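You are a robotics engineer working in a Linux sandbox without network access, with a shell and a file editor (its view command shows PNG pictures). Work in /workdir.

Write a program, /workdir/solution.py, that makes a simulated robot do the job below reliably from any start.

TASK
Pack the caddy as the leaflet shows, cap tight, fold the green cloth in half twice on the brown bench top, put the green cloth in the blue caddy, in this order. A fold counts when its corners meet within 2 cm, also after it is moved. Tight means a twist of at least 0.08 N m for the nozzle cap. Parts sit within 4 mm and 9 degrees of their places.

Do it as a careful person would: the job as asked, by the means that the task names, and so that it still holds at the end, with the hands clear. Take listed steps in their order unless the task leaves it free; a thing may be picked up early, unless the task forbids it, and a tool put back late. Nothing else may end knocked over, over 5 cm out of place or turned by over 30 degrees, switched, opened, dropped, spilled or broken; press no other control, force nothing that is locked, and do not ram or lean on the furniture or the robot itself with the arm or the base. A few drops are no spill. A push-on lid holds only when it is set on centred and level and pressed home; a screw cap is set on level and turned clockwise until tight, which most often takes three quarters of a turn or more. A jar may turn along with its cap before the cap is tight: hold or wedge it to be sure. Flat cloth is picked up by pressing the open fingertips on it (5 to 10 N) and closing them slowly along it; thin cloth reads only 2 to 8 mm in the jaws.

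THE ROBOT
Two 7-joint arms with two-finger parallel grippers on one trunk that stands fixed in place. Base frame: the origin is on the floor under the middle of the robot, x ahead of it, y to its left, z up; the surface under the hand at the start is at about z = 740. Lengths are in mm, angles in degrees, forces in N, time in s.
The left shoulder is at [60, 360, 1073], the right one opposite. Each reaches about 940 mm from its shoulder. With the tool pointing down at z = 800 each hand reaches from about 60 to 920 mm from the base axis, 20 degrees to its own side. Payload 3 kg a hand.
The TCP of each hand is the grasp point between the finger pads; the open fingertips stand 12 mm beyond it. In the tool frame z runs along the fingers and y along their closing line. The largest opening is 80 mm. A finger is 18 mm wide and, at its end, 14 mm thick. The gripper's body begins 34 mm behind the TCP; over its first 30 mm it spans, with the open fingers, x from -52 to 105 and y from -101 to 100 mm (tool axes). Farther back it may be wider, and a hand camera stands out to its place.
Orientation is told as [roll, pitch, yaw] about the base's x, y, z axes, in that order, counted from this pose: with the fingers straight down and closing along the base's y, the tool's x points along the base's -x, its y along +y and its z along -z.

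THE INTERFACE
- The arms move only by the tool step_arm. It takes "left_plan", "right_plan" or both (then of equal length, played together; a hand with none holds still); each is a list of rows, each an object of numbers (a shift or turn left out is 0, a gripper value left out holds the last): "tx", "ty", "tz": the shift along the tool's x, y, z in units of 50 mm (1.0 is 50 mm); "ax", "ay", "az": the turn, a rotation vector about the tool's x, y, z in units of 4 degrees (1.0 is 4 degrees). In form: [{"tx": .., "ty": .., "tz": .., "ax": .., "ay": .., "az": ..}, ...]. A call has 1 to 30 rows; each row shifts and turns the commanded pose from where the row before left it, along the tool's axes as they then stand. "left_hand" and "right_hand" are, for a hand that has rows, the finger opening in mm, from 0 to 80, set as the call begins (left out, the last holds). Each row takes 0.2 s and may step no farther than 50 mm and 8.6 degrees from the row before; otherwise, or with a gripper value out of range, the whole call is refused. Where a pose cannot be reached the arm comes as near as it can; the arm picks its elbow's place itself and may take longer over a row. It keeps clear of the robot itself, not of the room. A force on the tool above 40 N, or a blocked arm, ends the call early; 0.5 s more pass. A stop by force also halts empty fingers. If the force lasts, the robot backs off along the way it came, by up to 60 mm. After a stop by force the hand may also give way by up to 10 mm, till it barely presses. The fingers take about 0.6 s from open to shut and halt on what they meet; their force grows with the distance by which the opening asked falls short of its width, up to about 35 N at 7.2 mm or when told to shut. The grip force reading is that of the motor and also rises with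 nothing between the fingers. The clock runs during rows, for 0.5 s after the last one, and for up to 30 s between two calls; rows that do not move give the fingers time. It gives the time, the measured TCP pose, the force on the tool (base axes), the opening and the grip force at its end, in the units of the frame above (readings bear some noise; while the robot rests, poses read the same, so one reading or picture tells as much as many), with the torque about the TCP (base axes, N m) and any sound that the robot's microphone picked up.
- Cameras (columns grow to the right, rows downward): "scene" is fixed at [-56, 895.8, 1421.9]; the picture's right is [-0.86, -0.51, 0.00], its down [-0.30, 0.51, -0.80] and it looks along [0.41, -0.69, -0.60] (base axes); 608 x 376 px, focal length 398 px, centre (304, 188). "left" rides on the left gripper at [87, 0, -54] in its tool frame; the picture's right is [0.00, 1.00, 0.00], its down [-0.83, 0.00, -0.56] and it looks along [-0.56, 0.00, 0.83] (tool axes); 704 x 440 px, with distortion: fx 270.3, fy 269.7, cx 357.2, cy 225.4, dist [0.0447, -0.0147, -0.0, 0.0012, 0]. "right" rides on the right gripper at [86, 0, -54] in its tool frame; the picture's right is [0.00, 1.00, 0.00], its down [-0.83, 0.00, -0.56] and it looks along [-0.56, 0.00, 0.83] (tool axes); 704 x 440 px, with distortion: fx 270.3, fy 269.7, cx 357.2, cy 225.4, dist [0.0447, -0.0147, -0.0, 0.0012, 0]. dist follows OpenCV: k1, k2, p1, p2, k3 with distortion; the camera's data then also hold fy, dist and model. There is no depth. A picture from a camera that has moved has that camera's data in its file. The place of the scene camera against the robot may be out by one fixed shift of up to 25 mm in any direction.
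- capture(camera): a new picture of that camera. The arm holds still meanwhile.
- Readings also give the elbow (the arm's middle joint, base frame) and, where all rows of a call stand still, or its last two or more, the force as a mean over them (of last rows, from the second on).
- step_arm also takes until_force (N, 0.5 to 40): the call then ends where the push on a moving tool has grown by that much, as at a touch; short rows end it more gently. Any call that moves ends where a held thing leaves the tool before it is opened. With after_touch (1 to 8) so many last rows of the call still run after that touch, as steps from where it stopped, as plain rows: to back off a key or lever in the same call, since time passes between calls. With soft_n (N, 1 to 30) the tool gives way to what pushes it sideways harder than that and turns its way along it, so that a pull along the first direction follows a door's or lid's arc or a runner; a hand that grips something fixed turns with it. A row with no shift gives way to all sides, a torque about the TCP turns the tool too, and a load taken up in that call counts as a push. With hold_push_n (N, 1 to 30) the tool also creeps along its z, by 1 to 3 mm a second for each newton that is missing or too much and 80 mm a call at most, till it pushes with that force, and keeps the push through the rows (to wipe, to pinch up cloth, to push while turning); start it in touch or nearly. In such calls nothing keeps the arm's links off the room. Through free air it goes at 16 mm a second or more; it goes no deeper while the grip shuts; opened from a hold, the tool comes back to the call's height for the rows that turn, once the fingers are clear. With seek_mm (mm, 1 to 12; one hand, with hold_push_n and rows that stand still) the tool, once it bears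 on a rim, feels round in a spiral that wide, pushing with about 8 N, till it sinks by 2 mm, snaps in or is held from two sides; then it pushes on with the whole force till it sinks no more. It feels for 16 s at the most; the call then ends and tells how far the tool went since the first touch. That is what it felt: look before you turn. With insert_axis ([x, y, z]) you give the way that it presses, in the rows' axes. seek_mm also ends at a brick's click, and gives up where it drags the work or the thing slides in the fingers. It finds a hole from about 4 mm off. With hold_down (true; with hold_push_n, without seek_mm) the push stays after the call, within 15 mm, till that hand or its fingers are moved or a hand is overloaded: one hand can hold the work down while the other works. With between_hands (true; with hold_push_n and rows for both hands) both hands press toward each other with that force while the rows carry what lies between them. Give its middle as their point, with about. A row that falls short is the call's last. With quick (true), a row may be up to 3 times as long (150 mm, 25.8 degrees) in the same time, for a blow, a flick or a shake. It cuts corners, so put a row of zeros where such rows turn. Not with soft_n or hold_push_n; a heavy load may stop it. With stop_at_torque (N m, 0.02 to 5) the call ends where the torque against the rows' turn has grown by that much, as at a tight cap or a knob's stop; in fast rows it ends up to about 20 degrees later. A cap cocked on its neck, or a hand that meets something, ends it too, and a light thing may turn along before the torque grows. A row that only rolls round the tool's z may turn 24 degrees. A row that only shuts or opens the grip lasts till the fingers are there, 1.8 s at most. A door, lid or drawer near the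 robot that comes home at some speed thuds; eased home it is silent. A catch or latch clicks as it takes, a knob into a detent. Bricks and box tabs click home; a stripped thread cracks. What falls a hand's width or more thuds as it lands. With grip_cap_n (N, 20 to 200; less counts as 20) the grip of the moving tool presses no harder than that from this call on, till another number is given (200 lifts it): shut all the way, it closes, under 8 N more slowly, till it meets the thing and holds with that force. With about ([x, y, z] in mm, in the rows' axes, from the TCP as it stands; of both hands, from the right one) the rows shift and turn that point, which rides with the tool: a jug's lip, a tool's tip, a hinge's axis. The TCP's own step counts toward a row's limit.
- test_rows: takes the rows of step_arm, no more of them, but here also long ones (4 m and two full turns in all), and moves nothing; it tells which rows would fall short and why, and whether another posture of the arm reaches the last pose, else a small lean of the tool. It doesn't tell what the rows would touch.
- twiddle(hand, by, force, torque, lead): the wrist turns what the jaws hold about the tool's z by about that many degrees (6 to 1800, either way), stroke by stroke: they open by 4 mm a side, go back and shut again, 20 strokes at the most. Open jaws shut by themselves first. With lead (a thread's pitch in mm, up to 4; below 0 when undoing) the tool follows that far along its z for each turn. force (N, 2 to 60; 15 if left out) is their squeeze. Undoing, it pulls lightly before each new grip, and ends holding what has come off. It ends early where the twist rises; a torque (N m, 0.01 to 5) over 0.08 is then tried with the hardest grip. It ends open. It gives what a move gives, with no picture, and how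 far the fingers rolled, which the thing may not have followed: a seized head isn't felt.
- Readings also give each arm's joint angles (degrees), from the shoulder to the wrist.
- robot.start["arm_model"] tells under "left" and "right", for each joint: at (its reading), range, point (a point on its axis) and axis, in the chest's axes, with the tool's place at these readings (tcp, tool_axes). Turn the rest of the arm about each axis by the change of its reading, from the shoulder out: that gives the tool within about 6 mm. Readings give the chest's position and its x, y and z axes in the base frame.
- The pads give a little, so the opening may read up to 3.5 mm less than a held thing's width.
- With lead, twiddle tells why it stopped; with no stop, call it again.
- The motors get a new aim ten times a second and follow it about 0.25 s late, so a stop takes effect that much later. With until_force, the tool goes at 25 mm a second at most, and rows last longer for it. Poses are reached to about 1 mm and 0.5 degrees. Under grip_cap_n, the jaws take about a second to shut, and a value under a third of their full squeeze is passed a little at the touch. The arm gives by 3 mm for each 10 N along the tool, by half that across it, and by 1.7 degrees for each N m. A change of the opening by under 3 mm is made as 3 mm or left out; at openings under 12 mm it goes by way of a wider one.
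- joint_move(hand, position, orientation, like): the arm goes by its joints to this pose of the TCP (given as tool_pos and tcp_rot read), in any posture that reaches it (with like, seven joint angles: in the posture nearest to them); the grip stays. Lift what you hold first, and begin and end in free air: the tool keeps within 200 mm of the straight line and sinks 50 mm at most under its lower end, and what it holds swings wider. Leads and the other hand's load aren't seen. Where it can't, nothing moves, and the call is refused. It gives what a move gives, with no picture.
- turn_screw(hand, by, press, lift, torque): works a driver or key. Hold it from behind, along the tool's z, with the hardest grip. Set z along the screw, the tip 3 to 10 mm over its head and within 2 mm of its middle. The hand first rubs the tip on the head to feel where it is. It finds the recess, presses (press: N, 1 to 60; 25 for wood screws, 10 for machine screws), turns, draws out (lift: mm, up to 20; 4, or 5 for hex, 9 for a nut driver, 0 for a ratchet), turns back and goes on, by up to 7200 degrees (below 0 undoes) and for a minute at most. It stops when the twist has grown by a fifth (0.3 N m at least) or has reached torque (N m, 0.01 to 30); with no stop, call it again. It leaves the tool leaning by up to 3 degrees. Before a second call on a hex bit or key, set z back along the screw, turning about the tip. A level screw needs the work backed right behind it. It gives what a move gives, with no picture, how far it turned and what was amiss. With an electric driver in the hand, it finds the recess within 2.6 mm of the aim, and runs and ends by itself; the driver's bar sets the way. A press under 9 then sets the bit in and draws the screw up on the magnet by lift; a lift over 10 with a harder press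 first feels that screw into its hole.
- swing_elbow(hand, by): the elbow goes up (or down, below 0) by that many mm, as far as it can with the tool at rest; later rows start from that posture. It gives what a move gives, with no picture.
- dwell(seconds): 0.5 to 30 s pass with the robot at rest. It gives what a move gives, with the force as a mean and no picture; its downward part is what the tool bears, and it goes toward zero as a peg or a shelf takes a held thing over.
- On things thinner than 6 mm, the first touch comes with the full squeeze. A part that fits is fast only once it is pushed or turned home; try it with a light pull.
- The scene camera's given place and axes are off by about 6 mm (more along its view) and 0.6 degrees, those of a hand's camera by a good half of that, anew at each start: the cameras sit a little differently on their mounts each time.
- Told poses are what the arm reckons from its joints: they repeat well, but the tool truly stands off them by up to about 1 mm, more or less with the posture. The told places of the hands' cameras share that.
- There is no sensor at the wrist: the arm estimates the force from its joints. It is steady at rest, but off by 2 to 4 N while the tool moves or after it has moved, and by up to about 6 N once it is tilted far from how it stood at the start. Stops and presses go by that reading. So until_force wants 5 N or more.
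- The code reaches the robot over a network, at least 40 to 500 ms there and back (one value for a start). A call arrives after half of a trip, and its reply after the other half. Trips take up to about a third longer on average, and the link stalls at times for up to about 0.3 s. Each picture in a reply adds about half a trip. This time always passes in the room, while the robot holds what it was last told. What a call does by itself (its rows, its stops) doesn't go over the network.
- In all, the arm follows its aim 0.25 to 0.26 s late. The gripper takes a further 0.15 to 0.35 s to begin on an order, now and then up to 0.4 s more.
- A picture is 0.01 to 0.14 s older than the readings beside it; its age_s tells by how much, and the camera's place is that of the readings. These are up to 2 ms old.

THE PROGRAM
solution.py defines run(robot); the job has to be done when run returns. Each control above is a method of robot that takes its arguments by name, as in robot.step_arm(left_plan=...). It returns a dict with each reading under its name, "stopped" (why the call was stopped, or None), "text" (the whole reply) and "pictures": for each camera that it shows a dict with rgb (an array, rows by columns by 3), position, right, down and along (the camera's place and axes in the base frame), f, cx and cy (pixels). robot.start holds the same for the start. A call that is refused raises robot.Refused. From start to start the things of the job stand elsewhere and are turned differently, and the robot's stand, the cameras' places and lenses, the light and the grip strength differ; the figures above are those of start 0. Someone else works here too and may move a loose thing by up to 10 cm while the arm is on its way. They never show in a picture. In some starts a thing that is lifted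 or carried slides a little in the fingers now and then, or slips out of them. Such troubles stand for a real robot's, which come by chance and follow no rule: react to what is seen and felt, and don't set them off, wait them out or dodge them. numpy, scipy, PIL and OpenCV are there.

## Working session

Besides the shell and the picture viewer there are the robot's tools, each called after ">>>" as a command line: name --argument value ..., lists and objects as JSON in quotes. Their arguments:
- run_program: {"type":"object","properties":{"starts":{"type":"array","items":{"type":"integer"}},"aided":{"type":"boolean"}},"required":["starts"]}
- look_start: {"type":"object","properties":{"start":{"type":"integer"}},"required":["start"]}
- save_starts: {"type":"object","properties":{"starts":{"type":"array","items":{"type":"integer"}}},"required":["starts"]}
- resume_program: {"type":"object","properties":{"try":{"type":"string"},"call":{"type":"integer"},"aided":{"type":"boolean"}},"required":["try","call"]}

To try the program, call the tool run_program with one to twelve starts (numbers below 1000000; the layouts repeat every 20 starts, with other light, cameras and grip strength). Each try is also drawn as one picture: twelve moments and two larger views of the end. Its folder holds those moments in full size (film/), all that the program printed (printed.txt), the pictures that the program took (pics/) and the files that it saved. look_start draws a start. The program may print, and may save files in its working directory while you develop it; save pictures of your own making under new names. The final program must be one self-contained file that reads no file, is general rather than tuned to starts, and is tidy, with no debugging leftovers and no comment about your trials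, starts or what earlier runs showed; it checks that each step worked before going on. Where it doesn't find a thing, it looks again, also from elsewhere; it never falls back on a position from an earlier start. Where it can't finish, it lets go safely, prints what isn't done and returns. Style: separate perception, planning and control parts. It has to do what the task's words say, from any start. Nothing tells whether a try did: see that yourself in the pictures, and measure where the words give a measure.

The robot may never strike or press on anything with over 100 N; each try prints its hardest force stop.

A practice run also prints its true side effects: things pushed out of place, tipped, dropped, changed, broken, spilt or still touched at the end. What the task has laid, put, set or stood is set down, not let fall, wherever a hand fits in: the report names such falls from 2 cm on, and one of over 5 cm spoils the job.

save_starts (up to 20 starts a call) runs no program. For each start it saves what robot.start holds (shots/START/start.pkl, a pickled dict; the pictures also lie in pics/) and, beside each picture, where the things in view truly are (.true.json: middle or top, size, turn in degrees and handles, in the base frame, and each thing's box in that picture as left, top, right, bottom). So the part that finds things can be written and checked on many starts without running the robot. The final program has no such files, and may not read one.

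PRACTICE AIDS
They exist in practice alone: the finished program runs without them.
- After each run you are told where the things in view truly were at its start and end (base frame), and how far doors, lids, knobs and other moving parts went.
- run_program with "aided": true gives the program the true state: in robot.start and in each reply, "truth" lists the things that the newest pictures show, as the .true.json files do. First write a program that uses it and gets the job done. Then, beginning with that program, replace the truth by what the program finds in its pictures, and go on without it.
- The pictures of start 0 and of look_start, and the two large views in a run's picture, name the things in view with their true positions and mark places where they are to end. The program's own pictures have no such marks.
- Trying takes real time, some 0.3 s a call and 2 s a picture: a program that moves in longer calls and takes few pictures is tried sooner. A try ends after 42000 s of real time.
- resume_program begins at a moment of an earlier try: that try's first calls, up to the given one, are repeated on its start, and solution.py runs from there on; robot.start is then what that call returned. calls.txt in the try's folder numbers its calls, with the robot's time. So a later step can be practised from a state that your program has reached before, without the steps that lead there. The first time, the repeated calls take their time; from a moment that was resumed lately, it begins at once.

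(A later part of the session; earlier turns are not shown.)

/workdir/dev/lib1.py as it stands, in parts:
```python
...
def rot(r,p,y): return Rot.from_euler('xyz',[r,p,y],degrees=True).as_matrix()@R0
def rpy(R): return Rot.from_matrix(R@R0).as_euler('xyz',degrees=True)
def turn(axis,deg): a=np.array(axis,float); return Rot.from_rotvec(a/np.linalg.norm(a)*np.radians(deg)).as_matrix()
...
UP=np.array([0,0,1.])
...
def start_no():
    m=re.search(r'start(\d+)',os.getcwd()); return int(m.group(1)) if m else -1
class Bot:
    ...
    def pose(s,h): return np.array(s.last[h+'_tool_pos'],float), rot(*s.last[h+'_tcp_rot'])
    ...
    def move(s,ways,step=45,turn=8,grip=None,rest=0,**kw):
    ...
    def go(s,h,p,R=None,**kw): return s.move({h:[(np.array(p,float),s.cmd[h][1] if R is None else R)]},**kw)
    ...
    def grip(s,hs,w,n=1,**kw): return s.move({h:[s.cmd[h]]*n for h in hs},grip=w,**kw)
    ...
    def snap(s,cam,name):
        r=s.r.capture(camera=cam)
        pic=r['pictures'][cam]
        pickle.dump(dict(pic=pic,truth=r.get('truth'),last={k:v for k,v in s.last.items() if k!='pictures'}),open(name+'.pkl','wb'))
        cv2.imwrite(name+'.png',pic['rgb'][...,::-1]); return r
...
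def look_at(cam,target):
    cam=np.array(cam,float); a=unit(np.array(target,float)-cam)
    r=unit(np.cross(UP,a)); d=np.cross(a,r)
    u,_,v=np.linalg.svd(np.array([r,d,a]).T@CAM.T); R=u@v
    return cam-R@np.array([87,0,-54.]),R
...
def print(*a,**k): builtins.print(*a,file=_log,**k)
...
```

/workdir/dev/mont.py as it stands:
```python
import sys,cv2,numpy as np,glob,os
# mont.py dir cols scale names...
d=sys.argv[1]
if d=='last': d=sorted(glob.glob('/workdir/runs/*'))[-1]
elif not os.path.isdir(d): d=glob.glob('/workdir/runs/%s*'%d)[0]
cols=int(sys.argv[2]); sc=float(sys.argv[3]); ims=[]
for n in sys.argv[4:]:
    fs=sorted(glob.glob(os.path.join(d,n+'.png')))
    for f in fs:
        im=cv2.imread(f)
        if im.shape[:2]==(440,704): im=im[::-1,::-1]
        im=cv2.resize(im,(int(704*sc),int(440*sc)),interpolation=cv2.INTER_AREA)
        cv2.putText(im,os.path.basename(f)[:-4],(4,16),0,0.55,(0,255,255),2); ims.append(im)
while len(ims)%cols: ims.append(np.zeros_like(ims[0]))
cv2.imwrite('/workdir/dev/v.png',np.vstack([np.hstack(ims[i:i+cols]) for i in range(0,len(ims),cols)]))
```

View /workdir/dev/v.png

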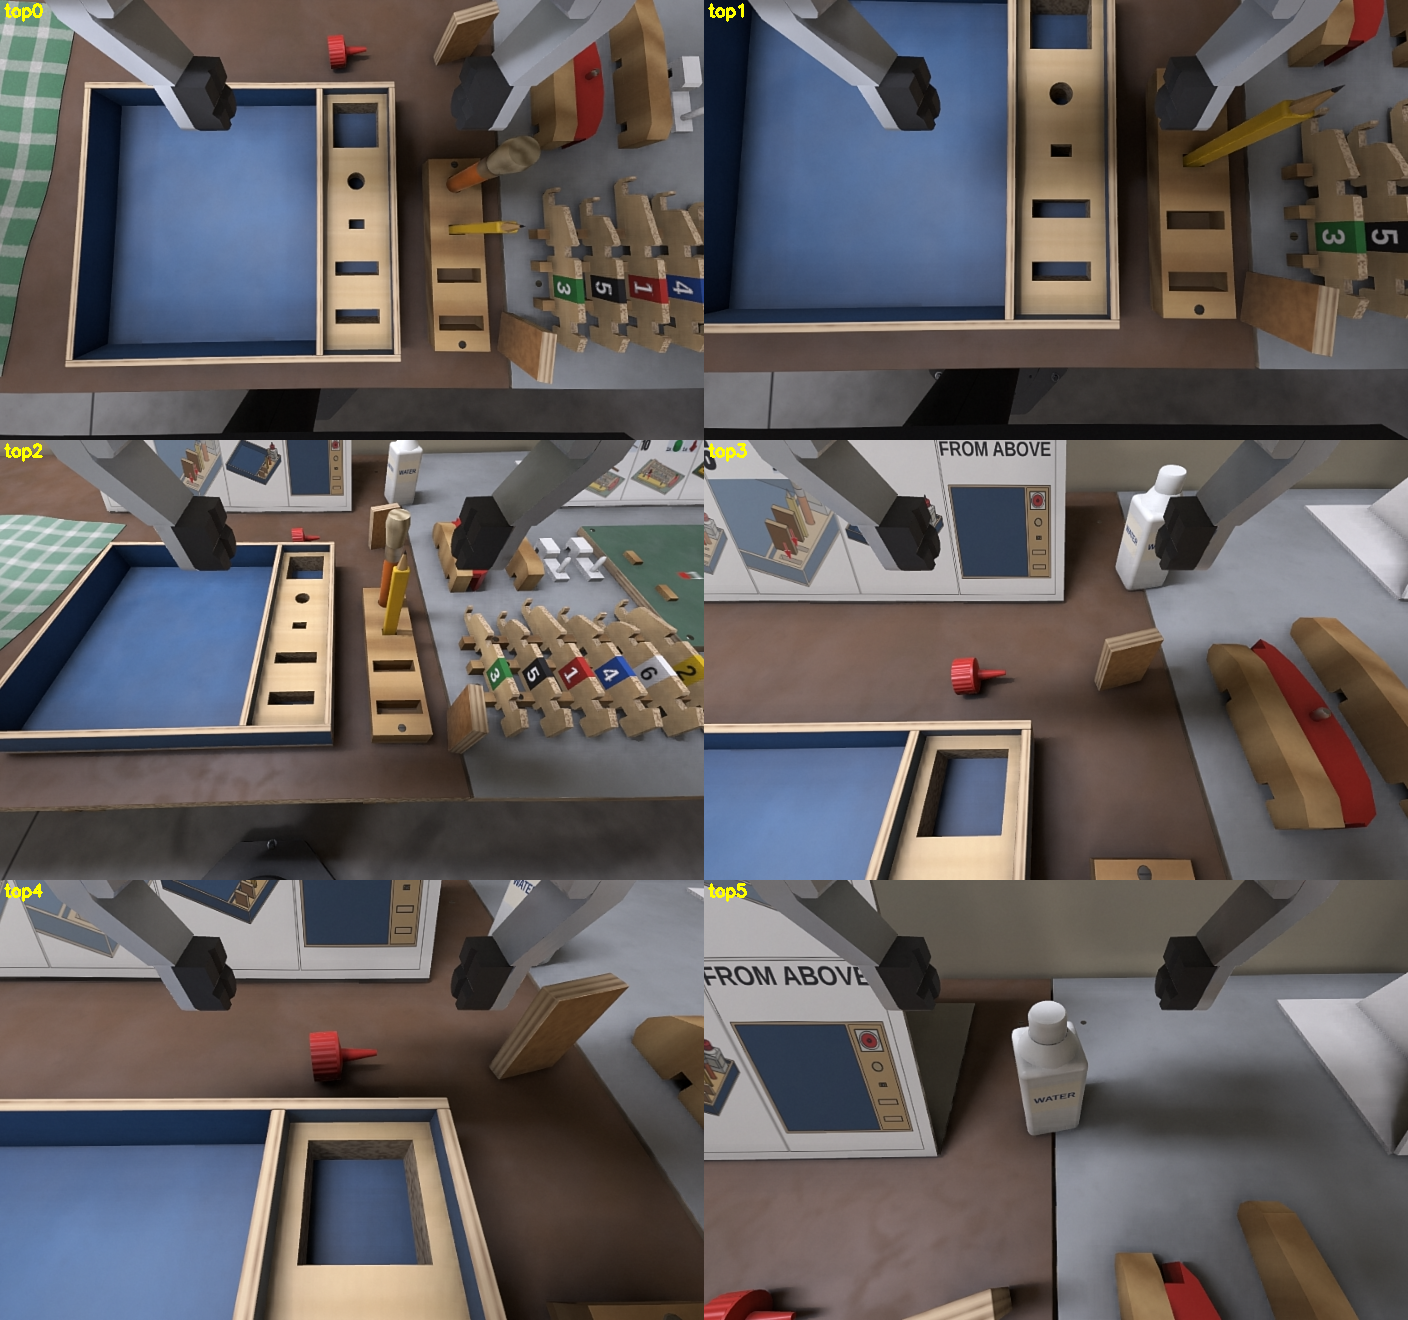

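```bash
cd /workdir; cat > dev/e7.py <<'E'
def held(mid,head,W,tl,tr,sl=1,sr=1):
    """poses of both hands: left lies from right in direction head; sl/sr: +1 camera outward"""
    u=turn(UP,head)@[1,0,0.]; out={}
    for h,s,t,c in (('left',1,tl,sl),('right',-1,tr,sr)):
        o=u*s; z=-UP*np.cos(np.radians(t))-o*np.sin(np.radians(t))
        x=(o*np.cos(np.radians(t))-UP*np.sin(np.radians(t)))*c
        out[h]=(np.array(mid,float)+o*W/2,np.array([x,np.cross(z,x),z]).T)
    return out
def longrows(b,ways):
    out={}
    for h in ways:
        p,R=b.cmd[h]; out[h+'_plan']=[]
        for q,Q in ways[h]:
            t=R.T@(q-p)/50; a=np.degrees(Rot.from_matrix(R.T@Q).as_rotvec())/4
            out[h+'_plan'].append(dict(zip(('tx','ty','tz','ax','ay','az'),map(float,[*t,*a])))); p,R=q,Q
    return out
def run(robot):
    b=Bot(robot); first=True
    Ws=list(range(260,40,-10))
    for mid in ((480,150,790),(600,60,790)):
      for head,sl,sr in ((90,1,1),(90,1,-1),(60,1,1),(30,1,1),(0,1,1),(120,1,1),(150,1,1),(180,1,1)):
        for tl,tr in ((0,0),(15,15),(30,0),(25,25)):
            P=[held(mid,head,W,tl,tr,sl,sr) for W in [340]+Ws]
            ways={}
            for h in H:
                y=rpy(P[0][h][1])[2]
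                if h=='left' and y>60: y-=360
                if h=='right' and y<-100: y+=360
                q=P[0][h][0]+UP*150
                ways[h]=[((q+b.cmd[h][0])/2,rot(0,0,y/2)),(q,rot(0,0,y))]+[p[h] for p in P]
            r=robot.test_rows(**longrows(b,ways))
            if first: print(r['text']); first=False
            print(mid,head,sl,sr,tl,tr,{k[:5]:v[:130] for k,v in r.items() if 'short' in k})
E
cat dev/lib1.py dev/e7.py > solution.py
```

```text
(no output)
```

>>> run_program --starts '[0]'

```text
start 0: the program ran to its end; ended at 18 s after 64 calls; force stops 0; side effects: none; picture: runs/008_start0/film.png
truly, at the start (base frame, mm): square bottle middle [741.0, -323.0, 795.0], turned -169.0 degrees; round brush middle [453.0, -270.0, 808.0], turned -90.0 degrees; flat pencil middle [407.0, -270.0, 806.0], turned -90.0 degrees; clamp pad middle [301.0, -324.0, 770.0], turned -11.0 degrees; clamp pad middle [604.0, -280.0, 770.0], turned -74.0 degrees; nozzle cap middle [601.0, -163.0, 755.0], turned -84.0 degrees; green cloth middle [484.0, 323.0, 741.0], its own corners [[299.0, 512.0, 741.0], [262.0, 192.0, 741.0], [662.0, 142.0, 741.0], [698.0, 462.0, 741.0]], 100% lying open; brown bench top top [595.0, 135.0, 740.0], turned -90.0 degrees; blue caddy top [420.0, -25.0, 746.0], turned -90.0 degrees; tip block middle [563.0, -390.0, 760.0], turned -90.0 degrees; root block middle [578.0, -465.0, 757.0], turned -90.0 degrees; green rib middle [371.0, -372.0, 761.0], turned -90.0 degrees; blue caddy middle [420.0, -60.0, 761.0], turned -90.0 degrees; leaflet middle [793.0, -24.0, 873.0], turned -90.0 degrees; black rib middle [366.0, -409.0, 761.0], turned -90.0 degrees; hinge bracket middle [548.0, -520.0, 754.0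], turned -90.0 degrees
truly, at the end (base frame, mm): square bottle middle [741.0, -323.0, 795.0], turned -169.0 degrees; round brush middle [453.0, -270.0, 808.0], turned -90.0 degrees; flat pencil middle [407.0, -270.0, 806.0], turned -90.0 degrees; clamp pad middle [301.0, -324.0, 770.0], turned -11.0 degrees; clamp pad middle [604.0, -280.0, 770.0], turned -74.0 degrees; nozzle cap middle [601.0, -163.0, 755.0], turned -84.0 degrees; green cloth middle [484.0, 323.0, 741.0], its own corners [[299.0, 512.0, 741.0], [262.0, 192.0, 741.0], [662.0, 142.0, 741.0], [698.0, 462.0, 741.0]], 100% lying open; brown bench top top [595.0, 135.0, 740.0], turned -90.0 degrees; blue caddy top [420.0, -25.0, 746.0], turned -90.0 degrees; tip block middle [563.0, -390.0, 760.0], turned -90.0 degrees; root block middle [578.0, -465.0, 757.0], turned -90.0 degrees; green rib middle [371.0, -372.0, 761.0], turned -90.0 degrees; blue caddy middle [420.0, -60.0, 761.0], turned -90.0 degrees; leaflet middle [793.0, -24.0, 873.0], turned -90.0 degrees; black rib middle [366.0, -409.0, 761.0], turned -90.0 degrees; hinge bracket middle [548.0, -520.0, 754.0], turned -90.0 degrees
```

```bash
cd /workdir; cut -c1-330 runs/008_start0/log.txt
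```

```text
every row is in reach
(480, 150, 790) 90 1 1 0 0 {}
(480, 150, 790) 90 1 1 15 15 {}
(480, 150, 790) 90 1 1 30 0 {}
(480, 150, 790) 90 1 1 25 25 {}
(480, 150, 790) 90 1 -1 0 0 {'left ': 'row 21 (row 21: the arm would meet the other arm; short by 3.0 mm and 0.0 degrees; another posture of the arm reaches the last pos'}
(480, 150, 790) 90 1 -1 15 15 {}
(480, 150, 790) 90 1 -1 30 0 {}
(480, 150, 790) 90 1 -1 25 25 {}
(480, 150, 790) 60 1 1 0 0 {}
(480, 150, 790) 60 1 1 15 15 {}
(480, 150, 790) 60 1 1 30 0 {}
(480, 150, 790) 60 1 1 25 25 {}
(480, 150, 790) 30 1 1 0 0 {}
(480, 150, 790) 30 1 1 15 15 {}
(480, 150, 790) 30 1 1 30 0 {}
(480, 150, 790) 30 1 1 25 25 {}
(480, 150, 790) 0 1 1 0 0 {}
(480, 150, 790) 0 1 1 15 15 {}
(480, 150, 790) 0 1 1 30 0 {}
(480, 150, 790) 0 1 1 25 25 {}
(480, 150, 790) 120 1 1 0 0 {}
(480, 150, 790) 120 1 1 15 15 {}
(480, 150, 790) 120 1 1 30 0 {}
(480, 150, 790) 120 1 1 25 25 {}
(480, 150, 790) 150 1 1 0 0 {}
(480, 150, 790) 150 1 1 15 15 {'left ': 'row 19 (row 19: the arm would meet the other arm; short by 5.0 mm and 0.0 degrees; another posture of the arm reaches the last pos'}
(480, 150, 790) 150 1 1 30 0 {}
(480, 150, 790) 150 1 1 25 25 {}
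(480, 150, 790) 180 1 1 0 0 {'left ': 'row 10 (row 10: the arm would meet the other arm; short by 3.0 mm and 0.0 degrees; another posture of the arm reaches the last pos'}
(480, 150, 790) 180 1 1 15 15 {'right': 'row 3 (row 3: the arm is stretched; short by 50.0 mm and 5.0 degrees; no clear posture reaches the last pose from here; it does wi'}
(480, 150, 790) 180 1 1 30 0 {}
(480, 150, 790) 180 1 1 25 25 {'right': 'row 3, 4, 5, 6, 7 (row 3: the arm is stretched; short by 90.0 mm and 15.0 degrees; no clear posture reaches the last pose from her'}
(600, 60, 790) 90 1 1 0 0 {'left ': 'row 21 (row 21: the arm would meet the other arm; short by 5.0 mm and 0.0 degrees; another posture of the arm reaches the last pos'}
(600, 60, 790) 90 1 1 15 15 {}
(600, 60, 790) 90 1 1 30 0 {}
(600, 60, 790) 90 1 1 25 25 {}
(600, 60, 790) 90 1 -1 0 0 {'left ': 'row 20 (row 20: the arm would meet the other arm; short by 5.0 mm and 0.0 degrees; another posture of the arm reaches the last pos'}
(600, 60, 790) 90 1 -1 15 15 {}
(600, 60, 790) 90 1 -1 30 0 {}
(600, 60, 790) 90 1 -1 25 25 {}
(600, 60, 790) 60 1 1 0 0 {}
(600, 60, 790) 60 1 1 15 15 {}
(600, 60, 790) 60 1 1 30 0 {}
(600, 60, 790) 60 1 1 25 25 {}
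(600, 60, 790) 30 1 1 0 0 {'left ': 'row 18 (row 18: the arm would meet the other arm; short by 5.0 mm and 0.0 degrees; another posture of the arm reaches the last pos'}
(600, 60, 790) 30 1 1 15 15 {}
(600, 60, 790) 30 1 1 30 0 {}
(600, 60, 790) 30 1 1 25 25 {}
(600, 60, 790) 0 1 1 0 0 {}
(600, 60, 790) 0 1 1 15 15 {'left ': 'row 3 (row 3: the arm is stretched; short by 40.0 mm and 4.0 degrees; another posture of the arm reaches the last pose)'}
(600, 60, 790) 0 1 1 30 0 {'left ': 'row 3, 4, 5, 6, 7, 8, 9, 10, 11 (row 3: the arm is stretched; short by 96.0 mm and 19.0 degrees; another posture of the arm reache'}
(600, 60, 790) 0 1 1 25 25 {'left ': 'row 3, 4, 5, 6 (row 3: the arm is stretched; short by 86.0 mm and 14.0 degrees; another posture of the arm reaches the last pose)'}
(600, 60, 790) 120 1 1 0 0 {}
(600, 60, 790) 120 1 1 15 15 {}
(600, 60, 790) 120 1 1 30 0 {}
(600, 60, 790) 120 1 1 25 25 {}
(600, 60, 790) 150 1 1 0 0 {}
(600, 60, 790) 150 1 1 15 15 {}
(600, 60, 790) 150 1 1 30 0 {}
(600, 60, 790) 150 1 1 25 25 {'right': 'row 3 (row 3: the arm is stretched; short by 30.0 mm and 5.0 degrees; another posture of the arm reaches the last pose)'}
(600, 60, 790) 180 1 1 0 0 {'right': 'row 2, 3 (row 2: the arm is stretched; short by 26.0 mm and 11.0 degrees; another posture of the arm reaches the last pose)'}
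(600, 60, 790) 180 1 1 15 15 {'left ': 'row 18 (row 18: the arm would meet the other arm; short by 4.0 mm and 0.0 degrees; another posture of the arm reaches the last pos', 'right': 'row 2, 3, 4, 5, 6, 7, 8, 9, 10, 11 (row 2: the arm is stretched; short by 26.0 mm and 11.0 degrees; no clear posture reaches the l'}
(600, 60, 790) 180 1 1 30 0 {'right': 'row 2, 3 (row 2: the arm is stretched; short by 26.0 mm and 11.0 degrees; another posture of the arm reaches the last pose)'}
(600, 60, 790) 180 1 1 25 25 {'right': 'row 2, 3, 4, 5, 6, 7, 8, 9, 10, 11, 12, 13, 14, 15, 16, 17, 18 (row 2: the arm is stretched; short by 26.0 mm and 11.0 degrees; an'}
```

```bash
cd /workdir; python3 - <<'E'
s=open('dev/e7.py').read()
s=s[:s.index('def run(')]+'''
def run(robot):
    b=Bot(robot); n=start_no()//20; b.yaw={h:0 for h in H}
    Ws=list(range(300,40,-10))
    base=np.array([(420,80,900),(540,0,900)][n%2],float)
    for head,sl,sr in ([(90,1,1),(60,1,1),(30,1,1),(0,1,1)],[(90,1,-1),(120,1,-1)],[(120,1,1),(150,1,1),(180,1,1)])[n//2]:
        for tl,tr in ((0,0),(15,15),(30,0),(25,25)):
            u=turn(UP,head)@[1,0,0.]
            P=[held(base+u*W/2,head,W,tl,tr,sl,sr) for W in [310]+Ws]
            b.move({h:[P[0][h]] for h in H})
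            r=robot.test_rows(**longrows(b,{'left':[p['left'] for p in P[1:]]}))
            m=[re.search(r'row (\\d+).*?\\((.*?);',v) for k,v in r.items() if 'short' in k]
            print('RES',base,head,sl,sr,tl,tr,[(Ws[int(x.group(1))-1],x.group(2)[8:]) for x in m],[round(np.linalg.norm(b.pose(h)[0]-P[0][h][0])) for h in H])
'''
open('dev/e7.py','w').write(s)
E
cat dev/lib1.py dev/e7.py > solution.py
```

```text
(no output)
```

>>> run_program --starts '[0,20,40,60,80]' --aided true

```text
start 0: the program ran to its end; ended at 29 s after 32 calls; force stops 0; side effects: none; picture: runs/009_start0/film.png
truly, at the start (base frame, mm): square bottle middle [741.0, -323.0, 795.0], turned -169.0 degrees; round brush middle [453.0, -270.0, 808.0], turned -90.0 degrees; flat pencil middle [407.0, -270.0, 806.0], turned -90.0 degrees; clamp pad middle [301.0, -324.0, 770.0], turned -11.0 degrees; clamp pad middle [604.0, -280.0, 770.0], turned -74.0 degrees; nozzle cap middle [601.0, -163.0, 755.0], turned -84.0 degrees; green cloth middle [484.0, 323.0, 741.0], its own corners [[299.0, 512.0, 741.0], [262.0, 192.0, 741.0], [662.0, 142.0, 741.0], [698.0, 462.0, 741.0]], 100% lying open; brown bench top top [595.0, 135.0, 740.0], turned -90.0 degrees; blue caddy top [420.0, -25.0, 746.0], turned -90.0 degrees; tip block middle [563.0, -390.0, 760.0], turned -90.0 degrees; root block middle [578.0, -465.0, 757.0], turned -90.0 degrees; green rib middle [371.0, -372.0, 761.0], turned -90.0 degrees; blue caddy middle [420.0, -60.0, 761.0], turned -90.0 degrees; leaflet middle [793.0, -24.0, 873.0], turned -90.0 degrees; black rib middle [366.0, -409.0, 761.0], turned -90.0 degrees; hinge bracket middle [548.0, -520.0, 754.0], turned -90.0 degrees
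truly, at the end (base frame, mm): square bottle middle [732.0, -373.0, 795.0], turned 178.0 degrees; clamp pad middle [604.0, -280.0, 770.0], turned -74.0 degrees; nozzle cap middle [601.0, -163.0, 755.0], turned -84.0 degrees; green cloth middle [484.0, 323.0, 741.0], its own corners [[299.0, 512.0, 741.0], [262.0, 192.0, 741.0], [662.0, 142.0, 741.0], [698.0, 462.0, 741.0]], 100% lying open; brown bench top top [595.0, 135.0, 740.0], turned -90.0 degrees; blue caddy top [420.0, -25.0, 746.0], turned -90.0 degrees; blue caddy middle [420.0, -60.0, 761.0], turned -90.0 degrees; leaflet middle [809.0, -143.0, 873.0], turned -99.0 degrees

start 20: the program ran to its end; ended at 26 s after 32 calls; force stops 0; side effects: wetting kit leaflet is still touched; picture: runs/009_start20/film.png
truly, at the start (base frame, mm): square bottle middle [741.0, -323.0, 795.0], turned -169.0 degrees; round brush middle [453.0, -270.0, 808.0], turned -90.0 degrees; flat pencil middle [407.0, -270.0, 806.0], turned -90.0 degrees; clamp pad middle [301.0, -324.0, 770.0], turned -11.0 degrees; clamp pad middle [604.0, -280.0, 770.0], turned -74.0 degrees; nozzle cap middle [601.0, -163.0, 755.0], turned -84.0 degrees; green cloth middle [484.0, 323.0, 741.0], its own corners [[299.0, 512.0, 741.0], [262.0, 192.0, 741.0], [662.0, 142.0, 741.0], [698.0, 462.0, 741.0]], 100% lying open; brown bench top top [595.0, 135.0, 740.0], turned -90.0 degrees; blue caddy top [420.0, -25.0, 746.0], turned -90.0 degrees; tip block middle [563.0, -390.0, 760.0], turned -90.0 degrees; leaflet middle [793.0, -24.0, 873.0], turned -90.0 degrees; root block middle [578.0, -465.0, 757.0], turned -90.0 degrees; blue caddy middle [420.0, -60.0, 761.0], turned -90.0 degrees; hinge bracket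 middle [548.0, -520.0, 754.0], turned -90.0 degrees; green rib middle [371.0, -372.0, 761.0], turned -90.0 degrees; black rib middle [366.0, -409.0, 761.0], turned -90.0 degrees
truly, at the end (base frame, mm): square bottle middle [741.0, -323.0, 795.0], turned -169.0 degrees; clamp pad middle [301.0, -324.0, 770.0], turned -11.0 degrees; clamp pad middle [604.0, -280.0, 770.0], turned -74.0 degrees; nozzle cap middle [601.0, -163.0, 755.0], turned -84.0 degrees; green cloth middle [484.0, 323.0, 741.0], its own corners [[299.0, 512.0, 741.0], [262.0, 192.0, 741.0], [662.0, 142.0, 741.0], [698.0, 462.0, 741.0]], 100% lying open; brown bench top top [595.0, 135.0, 740.0], turned -90.0 degrees; blue caddy top [420.0, -25.0, 746.0], turned -90.0 degrees; blue caddy middle [420.0, -60.0, 761.0], turned -90.0 degrees; leaflet middle [839.0, -92.0, 878.0], turned -96.0 degrees; tip block middle [563.0, -390.0, 760.0], turned -90.0 degrees; green rib middle [371.0, -372.0, 761.0], turned -90.0 degrees

start 40: the program ran to its end; ended at 16 s after 16 calls; force stops 0; side effects: none; picture: runs/009_start40/film.png
truly, at the start (base frame, mm): square bottle middle [741.0, -323.0, 795.0], turned -169.0 degrees; round brush middle [453.0, -270.0, 808.0], turned -90.0 degrees; flat pencil middle [407.0, -270.0, 806.0], turned -90.0 degrees; clamp pad middle [301.0, -324.0, 770.0], turned -11.0 degrees; clamp pad middle [604.0, -280.0, 770.0], turned -74.0 degrees; nozzle cap middle [601.0, -163.0, 755.0], turned -84.0 degrees; green cloth middle [484.0, 323.0, 741.0], its own corners [[299.0, 512.0, 741.0], [262.0, 192.0, 741.0], [662.0, 142.0, 741.0], [698.0, 462.0, 741.0]], 100% lying open; brown bench top top [595.0, 135.0, 740.0], turned -90.0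 degrees; blue caddy top [420.0, -25.0, 746.0], turned -90.0 degrees; blue caddy middle [420.0, -60.0, 761.0], turned -90.0 degrees; leaflet middle [793.0, -24.0, 873.0], turned -90.0 degrees; tip block middle [563.0, -390.0, 760.0], turned -90.0 degrees; green rib middle [371.0, -372.0, 761.0], turned -90.0 degrees; black rib middle [366.0, -409.0, 761.0], turned -90.0 degrees; red rib middle [377.0, -446.0, 761.0], turned -90.0 degrees; root block middle [578.0, -465.0, 757.0], turned -90.0 degrees
truly, at the end (base frame, mm): square bottle middle [741.0, -323.0, 795.0], turned -169.0 degrees; round brush middle [453.0, -270.0, 808.0], turned -90.0 degrees; flat pencil middle [407.0, -270.0, 806.0], turned -90.0 degrees; clamp pad middle [301.0, -324.0, 770.0], turned -11.0 degrees; clamp pad middle [604.0, -280.0, 770.0], turned -74.0 degrees; nozzle cap middle [601.0, -163.0, 755.0], turned -84.0 degrees; green cloth middle [484.0, 323.0, 741.0], its own corners [[299.0, 512.0, 741.0], [262.0, 192.0, 741.0], [662.0, 142.0, 741.0], [698.0, 462.0, 741.0]], 100% lying open; brown bench top top [595.0, 135.0, 740.0], turned -90.0 degrees; blue caddy top [420.0, -25.0, 746.0], turned -90.0 degrees; blue caddy middle [420.0, -60.0, 761.0], turned -90.0 degrees; iron weight middle [355.0, 675.0, 770.0], turned -90.0 degrees; star knob middle [455.0, 680.0, 750.0], turned -90.0 degrees; leaflet middle [793.0, -24.0, 873.0], turned -90.0 degrees; upright c-clamp middle [570.0, 648.0, 793.0], turned -90.0 degrees; star knob middle [455.0, 755.0, 750.0], turned -90.0 degrees; upright c-clamp middle [570.0, 723.0, 793.0], turned -90.0 degrees

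start 60: the program ran to its end; ended at 14 s after 16 calls; force stops 0; side effects: none; picture: runs/009_start60/film.png
truly, at the start (base frame, mm): square bottle middle [741.0, -323.0, 795.0], turned -169.0 degrees; round brush middle [453.0, -270.0, 808.0], turned -90.0 degrees; flat pencil middle [407.0, -270.0, 806.0], turned -90.0 degrees; clamp pad middle [301.0, -324.0, 770.0], turned -11.0 degrees; clamp pad middle [604.0, -280.0, 770.0], turned -74.0 degrees; nozzle cap middle [601.0, -163.0, 755.0], turned -84.0 degrees; green cloth middle [484.0, 323.0, 741.0], its own corners [[299.0, 512.0, 741.0], [262.0, 192.0, 741.0], [662.0, 142.0, 741.0], [698.0, 462.0, 741.0]], 100% lying open; brown bench top top [595.0, 135.0, 740.0], turned -90.0 degrees; blue caddy top [420.0, -25.0, 746.0], turned -90.0 degrees; tip block middle [563.0, -390.0, 760.0], turned -90.0 degrees; root block middle [578.0, -465.0, 757.0], turned -90.0 degrees; leaflet middle [793.0, -24.0, 873.0], turned -90.0 degrees; hinge bracket middle [548.0, -520.0, 754.0], turned -90.0 degrees; blue caddy middle [420.0, -60.0, 761.0], turned -90.0 degrees; green rib middle [371.0, -372.0, 761.0], turned -90.0 degrees; black rib middle [366.0, -409.0, 761.0], turned -90.0 degrees
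truly, at the end (base frame, mm): square bottle middle [741.0, -323.0, 795.0], turned -169.0 degrees; round brush middle [453.0, -270.0, 808.0], turned -90.0 degrees; flat pencil middle [407.0, -270.0, 806.0], turned -90.0 degrees; clamp pad middle [301.0, -324.0, 770.0], turned -11.0 degrees; clamp pad middle [604.0, -280.0, 770.0], turned -74.0 degrees; nozzle cap middle [601.0, -163.0, 755.0], turned -84.0 degrees; green cloth middle [484.0, 323.0, 741.0], its own corners [[299.0, 512.0, 741.0], [262.0, 192.0, 741.0], [662.0, 142.0, 741.0], [698.0, 462.0, 741.0]], 100% lying open; brown bench top top [595.0, 135.0, 740.0], turned -90.0 degrees; blue caddy top [420.0, -25.0, 746.0], turned -90.0 degrees; blue caddy middle [420.0, -60.0, 761.0], turned -90.0 degrees; leaflet middle [793.0, -24.0, 873.0], turned -90.0 degrees; iron weight middle [355.0, 675.0, 770.0], turned -90.0 degrees; upright c-clamp middle [570.0, 648.0, 793.0], turned -90.0 degrees; clamp screw middle [587.0, 648.0, 831.0], turned -90.0 degrees; green rib middle [371.0, -372.0, 761.0], turned -90.0 degrees; star knob middle [455.0, 680.0, 750.0], turned -90.0 degrees

start 80: the program ran to its end; ended at 14 s after 24 calls; force stops 0; side effects: none; picture: runs/009_start80/film.png
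truly, at the start (base frame, mm): square bottle middle [740.0, -323.0, 795.0], turned -169.0 degrees; round brush middle [453.0, -270.0, 808.0], turned -90.0 degrees; flat pencil middle [407.0, -270.0, 806.0], turned -90.0 degrees; clamp pad middle [301.0, -324.0, 770.0], turned -11.0 degrees; clamp pad middle [603.0, -280.0, 770.0], turned -74.0 degrees; nozzle cap middle [601.0, -163.0, 755.0], turned -84.0 degrees; green cloth middle [484.0, 323.0, 741.0], its own corners [[299.0, 512.0, 741.0], [262.0, 192.0, 741.0], [662.0, 142.0, 741.0], [698.0, 461.0, 741.0]], 100% lying open; brown bench top top [595.0, 135.0, 740.0], turned -90.0 degrees; blue caddy top [420.0, -25.0, 746.0], turned -90.0 degrees; blue caddy middle [420.0, -60.0, 761.0], turned -90.0 degrees; tip block middle [562.0, -391.0, 760.0], turned -90.0 degrees; green rib middle [371.0, -372.0, 761.0], turned -90.0 degrees; black rib middle [366.0, -409.0, 761.0], turned -90.0 degrees; leaflet middle [793.0, -25.0, 873.0], turned -90.0 degrees; root block middle [578.0, -465.0, 757.0], turned -90.0 degrees; red rib middle [376.0, -446.0, 761.0], turned -90.0 degrees
truly, at the end (base frame, mm): square bottle middle [740.0, -323.0, 795.0], turned -169.0 degrees; clamp pad middle [301.0, -324.0, 770.0], turned -11.0 degrees; clamp pad middle [603.0, -280.0, 770.0], turned -74.0 degrees; nozzle cap middle [601.0, -163.0, 755.0], turned -84.0 degrees; green cloth middle [484.0, 323.0, 741.0], its own corners [[299.0, 512.0, 741.0], [262.0, 192.0, 741.0], [662.0, 142.0, 741.0], [698.0, 461.0, 741.0]], 100% lying open; brown bench top top [595.0, 135.0, 740.0], turned -90.0 degrees; blue caddy top [420.0, -25.0, 746.0], turned -90.0 degrees; blue caddy middle [420.0, -60.0, 761.0], turned -90.0 degrees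; leaflet middle [793.0, -25.0, 873.0], turned -90.0 degrees; iron weight middle [355.0, 675.0, 770.0], turned -90.0 degrees; star knob middle [455.0, 680.0, 750.0], turned -90.0 degrees; upright c-clamp middle [571.0, 648.0, 793.0], turned -90.0 degrees; clamp screw middle [587.0, 648.0, 831.0], turned -90.0 degrees
```

```bash
cd /workdir; cat runs/009_*/log.txt | grep -E "RES|STOP" | cut -c1-200
```

```text
RES [420.  80. 900.] 90 1 1 0 0 [(90, 'the arm would meet the other arm')] [1, 0]
RES [420.  80. 900.] 90 1 1 15 15 [] [1, 1]
RES [420.  80. 900.] 90 1 1 30 0 [] [0, 0]
RES [420.  80. 900.] 90 1 1 25 25 [] [1, 1]
RES [420.  80. 900.] 60 1 1 0 0 [(80, 'the arm would meet the other arm')] [0, 1]
RES [420.  80. 900.] 60 1 1 15 15 [] [1, 1]
RES [420.  80. 900.] 60 1 1 30 0 [] [1, 1]
RES [420.  80. 900.] 60 1 1 25 25 [] [1, 0]
RES [420.  80. 900.] 30 1 1 0 0 [(80, 'the arm would meet the other arm')] [1, 0]
RES [420.  80. 900.] 30 1 1 15 15 [] [1, 1]
RES [420.  80. 900.] 30 1 1 30 0 [] [1, 0]
RES [420.  80. 900.] 30 1 1 25 25 [] [1, 1]
RES [420.  80. 900.] 0 1 1 0 0 [(180, 'the arm would meet the other arm')] [1, 1]
RES [420.  80. 900.] 0 1 1 15 15 [] [1, 1]
RES [420.  80. 900.] 0 1 1 30 0 [(120, 'the arm would meet the other arm')] [1, 1]
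RES [420.  80. 900.] 0 1 1 25 25 [] [2, 1]
RES [540.   0. 900.] 90 1 1 0 0 [(90, 'the arm would meet the other arm')] [0, 0]
RES [540.   0. 900.] 90 1 1 15 15 [] [0, 1]
RES [540.   0. 900.] 90 1 1 30 0 [] [1, 1]
RES [540.   0. 900.] 90 1 1 25 25 [] [1, 1]
RES [540.   0. 900.] 60 1 1 0 0 [(80, 'the arm would meet the other arm')] [1, 1]
RES [540.   0. 900.] 60 1 1 15 15 [] [1, 1]
RES [540.   0. 900.] 60 1 1 30 0 [] [0, 1]
RES [540.   0. 900.] 60 1 1 25 25 [] [1, 0]
RES [540.   0. 900.] 30 1 1 0 0 [(80, 'the arm would meet the other arm')] [2, 0]
RES [540.   0. 900.] 30 1 1 15 15 [] [6, 0]
RES [540.   0. 900.] 30 1 1 30 0 [(300, 'he arm is stretched')] [5, 1]
RES [540.   0. 900.] 30 1 1 25 25 [] [3, 1]
RES [540.   0. 900.] 0 1 1 0 0 [(300, 'he arm is stretched')] [148, 1]
RES [540.   0. 900.] 0 1 1 15 15 [(300, 'he arm is stretched')] [146, 0]
RES [540.   0. 900.] 0 1 1 30 0 [(300, 'he arm is stretched')] [147, 1]
RES [540.   0. 900.] 0 1 1 25 25 [(300, 'he arm is stretched')] [147, 0]
RES [420.  80. 900.] 90 1 -1 0 0 [(90, 'the arm would meet the other arm')] [2, 2]
RES [420.  80. 900.] 90 1 -1 15 15 [] [1, 1]
RES [420.  80. 900.] 90 1 -1 30 0 [] [0, 0]
RES [420.  80. 900.] 90 1 -1 25 25 [] [1, 1]
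RES [420.  80. 900.] 120 1 -1 0 0 [(300, 'oint 4 at its end (1 is at the shoulder)')] [60, 1]
RES [420.  80. 900.] 120 1 -1 15 15 [(300, 'oint 2, 4 at its end (1 is at the shoulder)')] [58, 1]
RES [420.  80. 900.] 120 1 -1 30 0 [(300, 'oint 2, 4 at its end (1 is at the shoulder)')] [57, 1]
RES [420.  80. 900.] 120 1 -1 25 25 [(300, 'oint 2, 4 at its end (1 is at the shoulder)')] [57, 1]
RES [540.   0. 900.] 90 1 -1 0 0 [(90, 'the arm would meet the other arm')] [1, 0]
RES [540.   0. 900.] 90 1 -1 15 15 [] [1, 1]
RES [540.   0. 900.] 90 1 -1 30 0 [] [1, 1]
RES [540.   0. 900.] 90 1 -1 25 25 [] [1, 0]
RES [540.   0. 900.] 120 1 -1 0 0 [(120, 'the arm would meet the other arm')] [1, 1]
RES [540.   0. 900.] 120 1 -1 15 15 [(60, 'the arm would meet the other arm')] [1, 0]
RES [540.   0. 900.] 120 1 -1 30 0 [(150, 'the arm would meet the other arm')] [1, 2]
RES [540.   0. 900.] 120 1 -1 25 25 [] [1, 0]
RES [420.  80. 900.] 120 1 1 0 0 [(300, 'oint 2, 4 at its end (1 is at the shoulder)')] [54, 42]
RES [420.  80. 900.] 120 1 1 15 15 [(300, 'oint 2, 4 at its end (1 is at the shoulder)')] [55, 28]
RES [420.  80. 900.] 120 1 1 30 0 [(300, 'oint 2, 4 at its end (1 is at the shoulder)')] [55, 21]
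RES [420.  80. 900.] 120 1 1 25 25 [(300, 'oint 2, 4 at its end (1 is at the shoulder)')] [55, 16]
RES [420.  80. 900.] 150 1 1 0 0 [(300, 'oint 2, 4 at its end (1 is at the shoulder)')] [180, 13]
RES [420.  80. 900.] 150 1 1 15 15 [(300, 'oint 2, 4 at its end (1 is at the shoulder)')] [179, 9]
RES [420.  80. 900.] 150 1 1 30 0 [(300, 'oint 2, 4 at its end (1 is at the shoulder)')] [178, 8]
RES [420.  80. 900.] 150 1 1 25 25 [(300, 'oint 2, 4 at its end (1 is at the shoulder)')] [178, 5]
RES [420.  80. 900.] 180 1 1 0 0 [(300, 'oint 2, 4 at its end (1 is at the shoulder)')] [308, 5]
RES [420.  80. 900.] 180 1 1 15 15 [(300, 'oint 2, 4 at its end (1 is at the shoulder)')] [308, 5]
RES [420.  80. 900.] 180 1 1 30 0 [(300, 'oint 2, 4 at its end (1 is at the shoulder)')] [308, 4]
RES [420.  80. 900.] 180 1 1 25 25 [(300, 'oint 2, 4 at its end (1 is at the shoulder)')] [308, 2]
```

```bash
cd /workdir
cat > dev/e8.py <<'E'
def run(robot):
    b=Bot(robot)
    p=np.array([480,-130,1000.])
    lp,lR=look_at([480,170,1060],[480,-130,1060])
    b.move({'left':[(lp,lR)],'right':[(p,rot(0,0,0))]})
    b.snap('left','h0')
    b.go('right',p,rot(0,0,90)); b.snap('left','h1')
    b.grip(['right'],0,n=5); b.snap('left','h2')
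    b.go('right',p,rot(0,0,-90)); b.snap('left','h3')
    b.grip(['right'],40,n=5)
    b.go('right',p,rot(0,0,-45)); b.snap('left','h4')
    b.go('right',p+[0,0,60],rot(0,0,0)); b.snap('left','h5')
E
cat dev/lib1.py dev/e8.py > solution.py
```

```text
(no output)
```

>>> run_program --starts '[0]' --aided true

```text
start 0: the program ran to its end; ended at 23 s after 13 calls; force stops 0; side effects: none; picture: runs/010_start0/film.png
truly, at the start (base frame, mm): square bottle middle [741.0, -323.0, 795.0], turned -169.0 degrees; round brush middle [453.0, -270.0, 808.0], turned -90.0 degrees; flat pencil middle [407.0, -270.0, 806.0], turned -90.0 degrees; clamp pad middle [301.0, -324.0, 770.0], turned -11.0 degrees; clamp pad middle [604.0, -280.0, 770.0], turned -74.0 degrees; nozzle cap middle [601.0, -163.0, 755.0], turned -84.0 degrees; green cloth middle [484.0, 323.0, 741.0], its own corners [[299.0, 512.0, 741.0], [262.0, 192.0, 741.0], [662.0, 142.0, 741.0], [698.0, 462.0, 741.0]], 100% lying open; brown bench top top [595.0, 135.0, 740.0], turned -90.0 degrees; blue caddy top [420.0, -25.0, 746.0], turned -90.0 degrees; tip block middle [563.0, -390.0, 760.0], turned -90.0 degrees; root block middle [578.0, -465.0, 757.0], turned -90.0 degrees; green rib middle [371.0, -372.0, 761.0], turned -90.0 degrees; blue caddy middle [420.0, -60.0, 761.0], turned -90.0 degrees; leaflet middle [793.0, -24.0, 873.0], turned -90.0 degrees; black rib middle [366.0, -409.0, 761.0], turned -90.0 degrees; hinge bracket middle [548.0, -520.0, 754.0], turned -90.0 degrees
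truly, at the end (base frame, mm): square bottle middle [741.0, -323.0, 795.0], turned -169.0 degrees; round brush middle [453.0, -270.0, 808.0], turned -90.0 degrees; flat pencil middle [407.0, -270.0, 806.0], turned -90.0 degrees; clamp pad middle [301.0, -324.0, 770.0], turned -11.0 degrees; clamp pad middle [604.0, -280.0, 770.0], turned -74.0 degrees; nozzle cap middle [601.0, -163.0, 755.0], turned -84.0 degrees; green cloth middle [484.0, 323.0, 741.0], its own corners [[299.0, 512.0, 741.0], [262.0, 192.0, 741.0], [662.0, 142.0, 741.0], [698.0, 462.0, 741.0]], 100% lying open; brown bench top top [595.0, 135.0, 740.0], turned -90.0 degrees; blue caddy top [420.0, -25.0, 746.0], turned -90.0 degrees; blue caddy middle [420.0, -60.0, 761.0], turned -90.0 degrees; leaflet middle [793.0, -24.0, 873.0], turned -90.0 degrees; green rib middle [371.0, -372.0, 761.0], turned -90.0 degrees; tip block middle [563.0, -390.0, 760.0], turned -90.0 degrees; black rib middle [366.0, -409.0, 761.0], turned -90.0 degrees; red rib middle [377.0, -446.0, 761.0], turned -90.0 degrees
```

```bash
cd /workdir; cut -c1-200 runs/010*/log.txt | head; python3 dev/mont.py last 2 1.0 'h*'
```

```text
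t 3.3 (7) l [479.8, 76.1, 1102.7] [0.1, -55.7, -90.2] e [-0.2 -0.4  0.9] F [1.4, 3.9, -1.3] w 80.1 0.0 q [  42  -15  -19  140   66   51 -110]
t 3.3 (7) r [480.0, -129.6, 999.9] [-0.2, 0.1, 0.2] e [ 0.   0.4 -0.1] F [0.8, -1.1, 0.0] w 80.1 0.2 q [ 14  -6  15 137   2  49  27]
t 7.0 (14) r [480.3, -129.8, 999.9] [-0.1, -0.2, 89.9] e [ 0.3  0.2 -0.1] F [0.9, -0.1, 0.9] w 80.1 0.1 q [ 19  -6  10 137   2  49 -62]
t 9.9 (20) r [480.3, -129.9, 999.9] [-0.1, -0.2, 89.9] e [ 0.3  0.1 -0.1] F [1.0, 0.2, 0.7] w 0.0 26.9 q [ 19  -6  10 137   2  49 -62]
t 15.8 (32) r [480.2, -130.1, 999.8] [-0.1, 0.0, -90.5] e [ 0.2 -0.1 -0.2] F [0.4, -0.2, 0.2] w 0.0 27.3 q [  8  -7  20 137   3  49 117]
t 18.4 (37) r [480.1, -129.9, 999.7] [-0.1, 0.0, -90.2] e [ 0.1  0.1 -0.3] F [0.2, -0.3, 0.1] w 40.0 0.1 q [  8  -7  20 137   3  49 116]
t 20.3 (40) r [480.0, -129.5, 999.9] [-0.1, 0.2, -45.2] e [ 0.   0.5 -0.1] F [0.4, 0.1, -0.5] w 40.0 0.0 q [ 11  -7  17 137   3  49  72]
t 22.7 (46) r [480.0, -130.1, 1060.3] [0.1, 0.2, 0.0] e [ 0.  -0.1  0.3] F [0.7, -1.0, -0.1] w 40.0 0.1 q [ 14 -11  14 133   3  58  26]
```

View /workdir/dev/v.png

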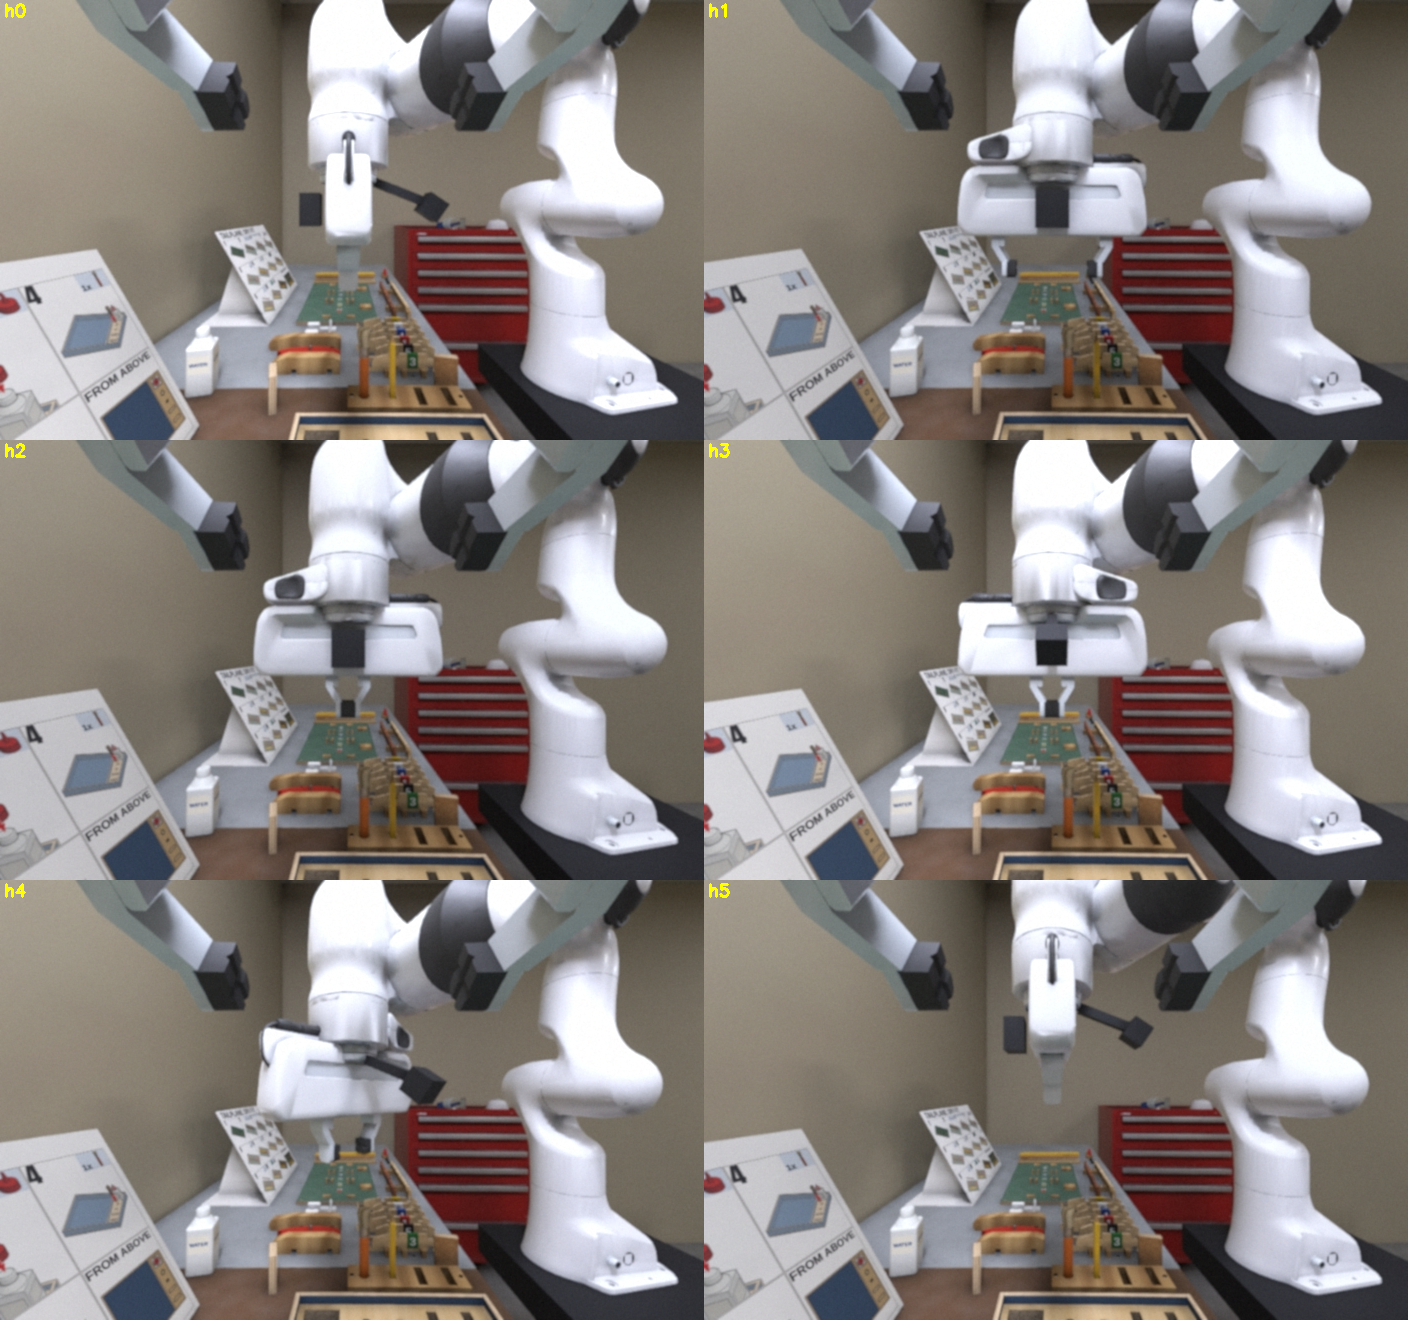

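```bash
cd /workdir; cat > dev/geo.py <<'E'
import numpy as np,cv2,pickle
from scipy.spatial.transform import Rotation as Rot
def proj(pic,P):
    P=np.asarray(P,float); d=P-np.array(pic['position']); z=d@np.array(pic['along'])
    x=d@np.array(pic['right'])/z; y=d@np.array(pic['down'])/z
    k1,k2,p1,p2,k3=pic.get('dist',[0]*5); r=x*x+y*y; g=1+k1*r+k2*r*r+k3*r**3
    return np.stack([pic['cx']+pic['f']*(x*g+2*p1*x*y+p2*(r+2*x*x)),pic['cy']+pic.get('fy',pic['f'])*(y*g+p1*(r+2*y*y)+2*p2*x*y)],-1)
def ortho(pic,o,u,v,ur,vr,s,grid=10):
    U=np.arange(ur[0],ur[1],1/s); V=np.arange(vr[1],vr[0],-1/s)
    P=np.array(o,float)+U[None,:,None]*np.array(u,float)+V[:,None,None]*np.array(v,float)
    m=proj(pic,P).astype(np.float32); im=cv2.remap(pic['rgb'][...,::-1],m[...,0],m[...,1],cv2.INTER_CUBIC)
    if grid:
        for a in range(int(np.ceil(ur[0]/grid))*grid,int(ur[1]),grid):
            for b in range(int(np.ceil(vr[0]/grid))*grid,int(vr[1]),grid):
                c=(int((a-ur[0])*s),int((vr[1]-b)*s)); cv2.circle(im,c,2 if a%(5*grid)==0 and b%(5*grid)==0 else 1,(0,0,255) if a%(5*grid)==0 or b%(5*grid)==0 else (0,255,0),-1)
        for a in range(int(np.ceil(ur[0]/grid/5))*grid*5,int(ur[1]),grid*5): cv2.putText(im,str(a),(int((a-ur[0])*s),12),0,.45,(0,255,255),1)
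        for b in range(int(np.ceil(vr[0]/grid/5))*grid*5,int(vr[1]),grid*5): cv2.putText(im,str(b),(0,int((vr[1]-b)*s)),0,.45,(0,255,255),1)
    return im
def load(f): return pickle.load(open(f,'rb'))
E
cd dev; python3 - <<'E'
from geo import *
ims=[]
for n in ('h0','h1'):
    d=load('../runs/010_start0/%s.pkl'%n); o=d['last']['right_tool_pos']
    ims.append(ortho(d['pic'],o,[-1,0,0],[0,0,1],(-120,120),(-30,200),3.2))
cv2.imwrite('v.png',np.hstack(ims))
E
```

```text
(no output)
```

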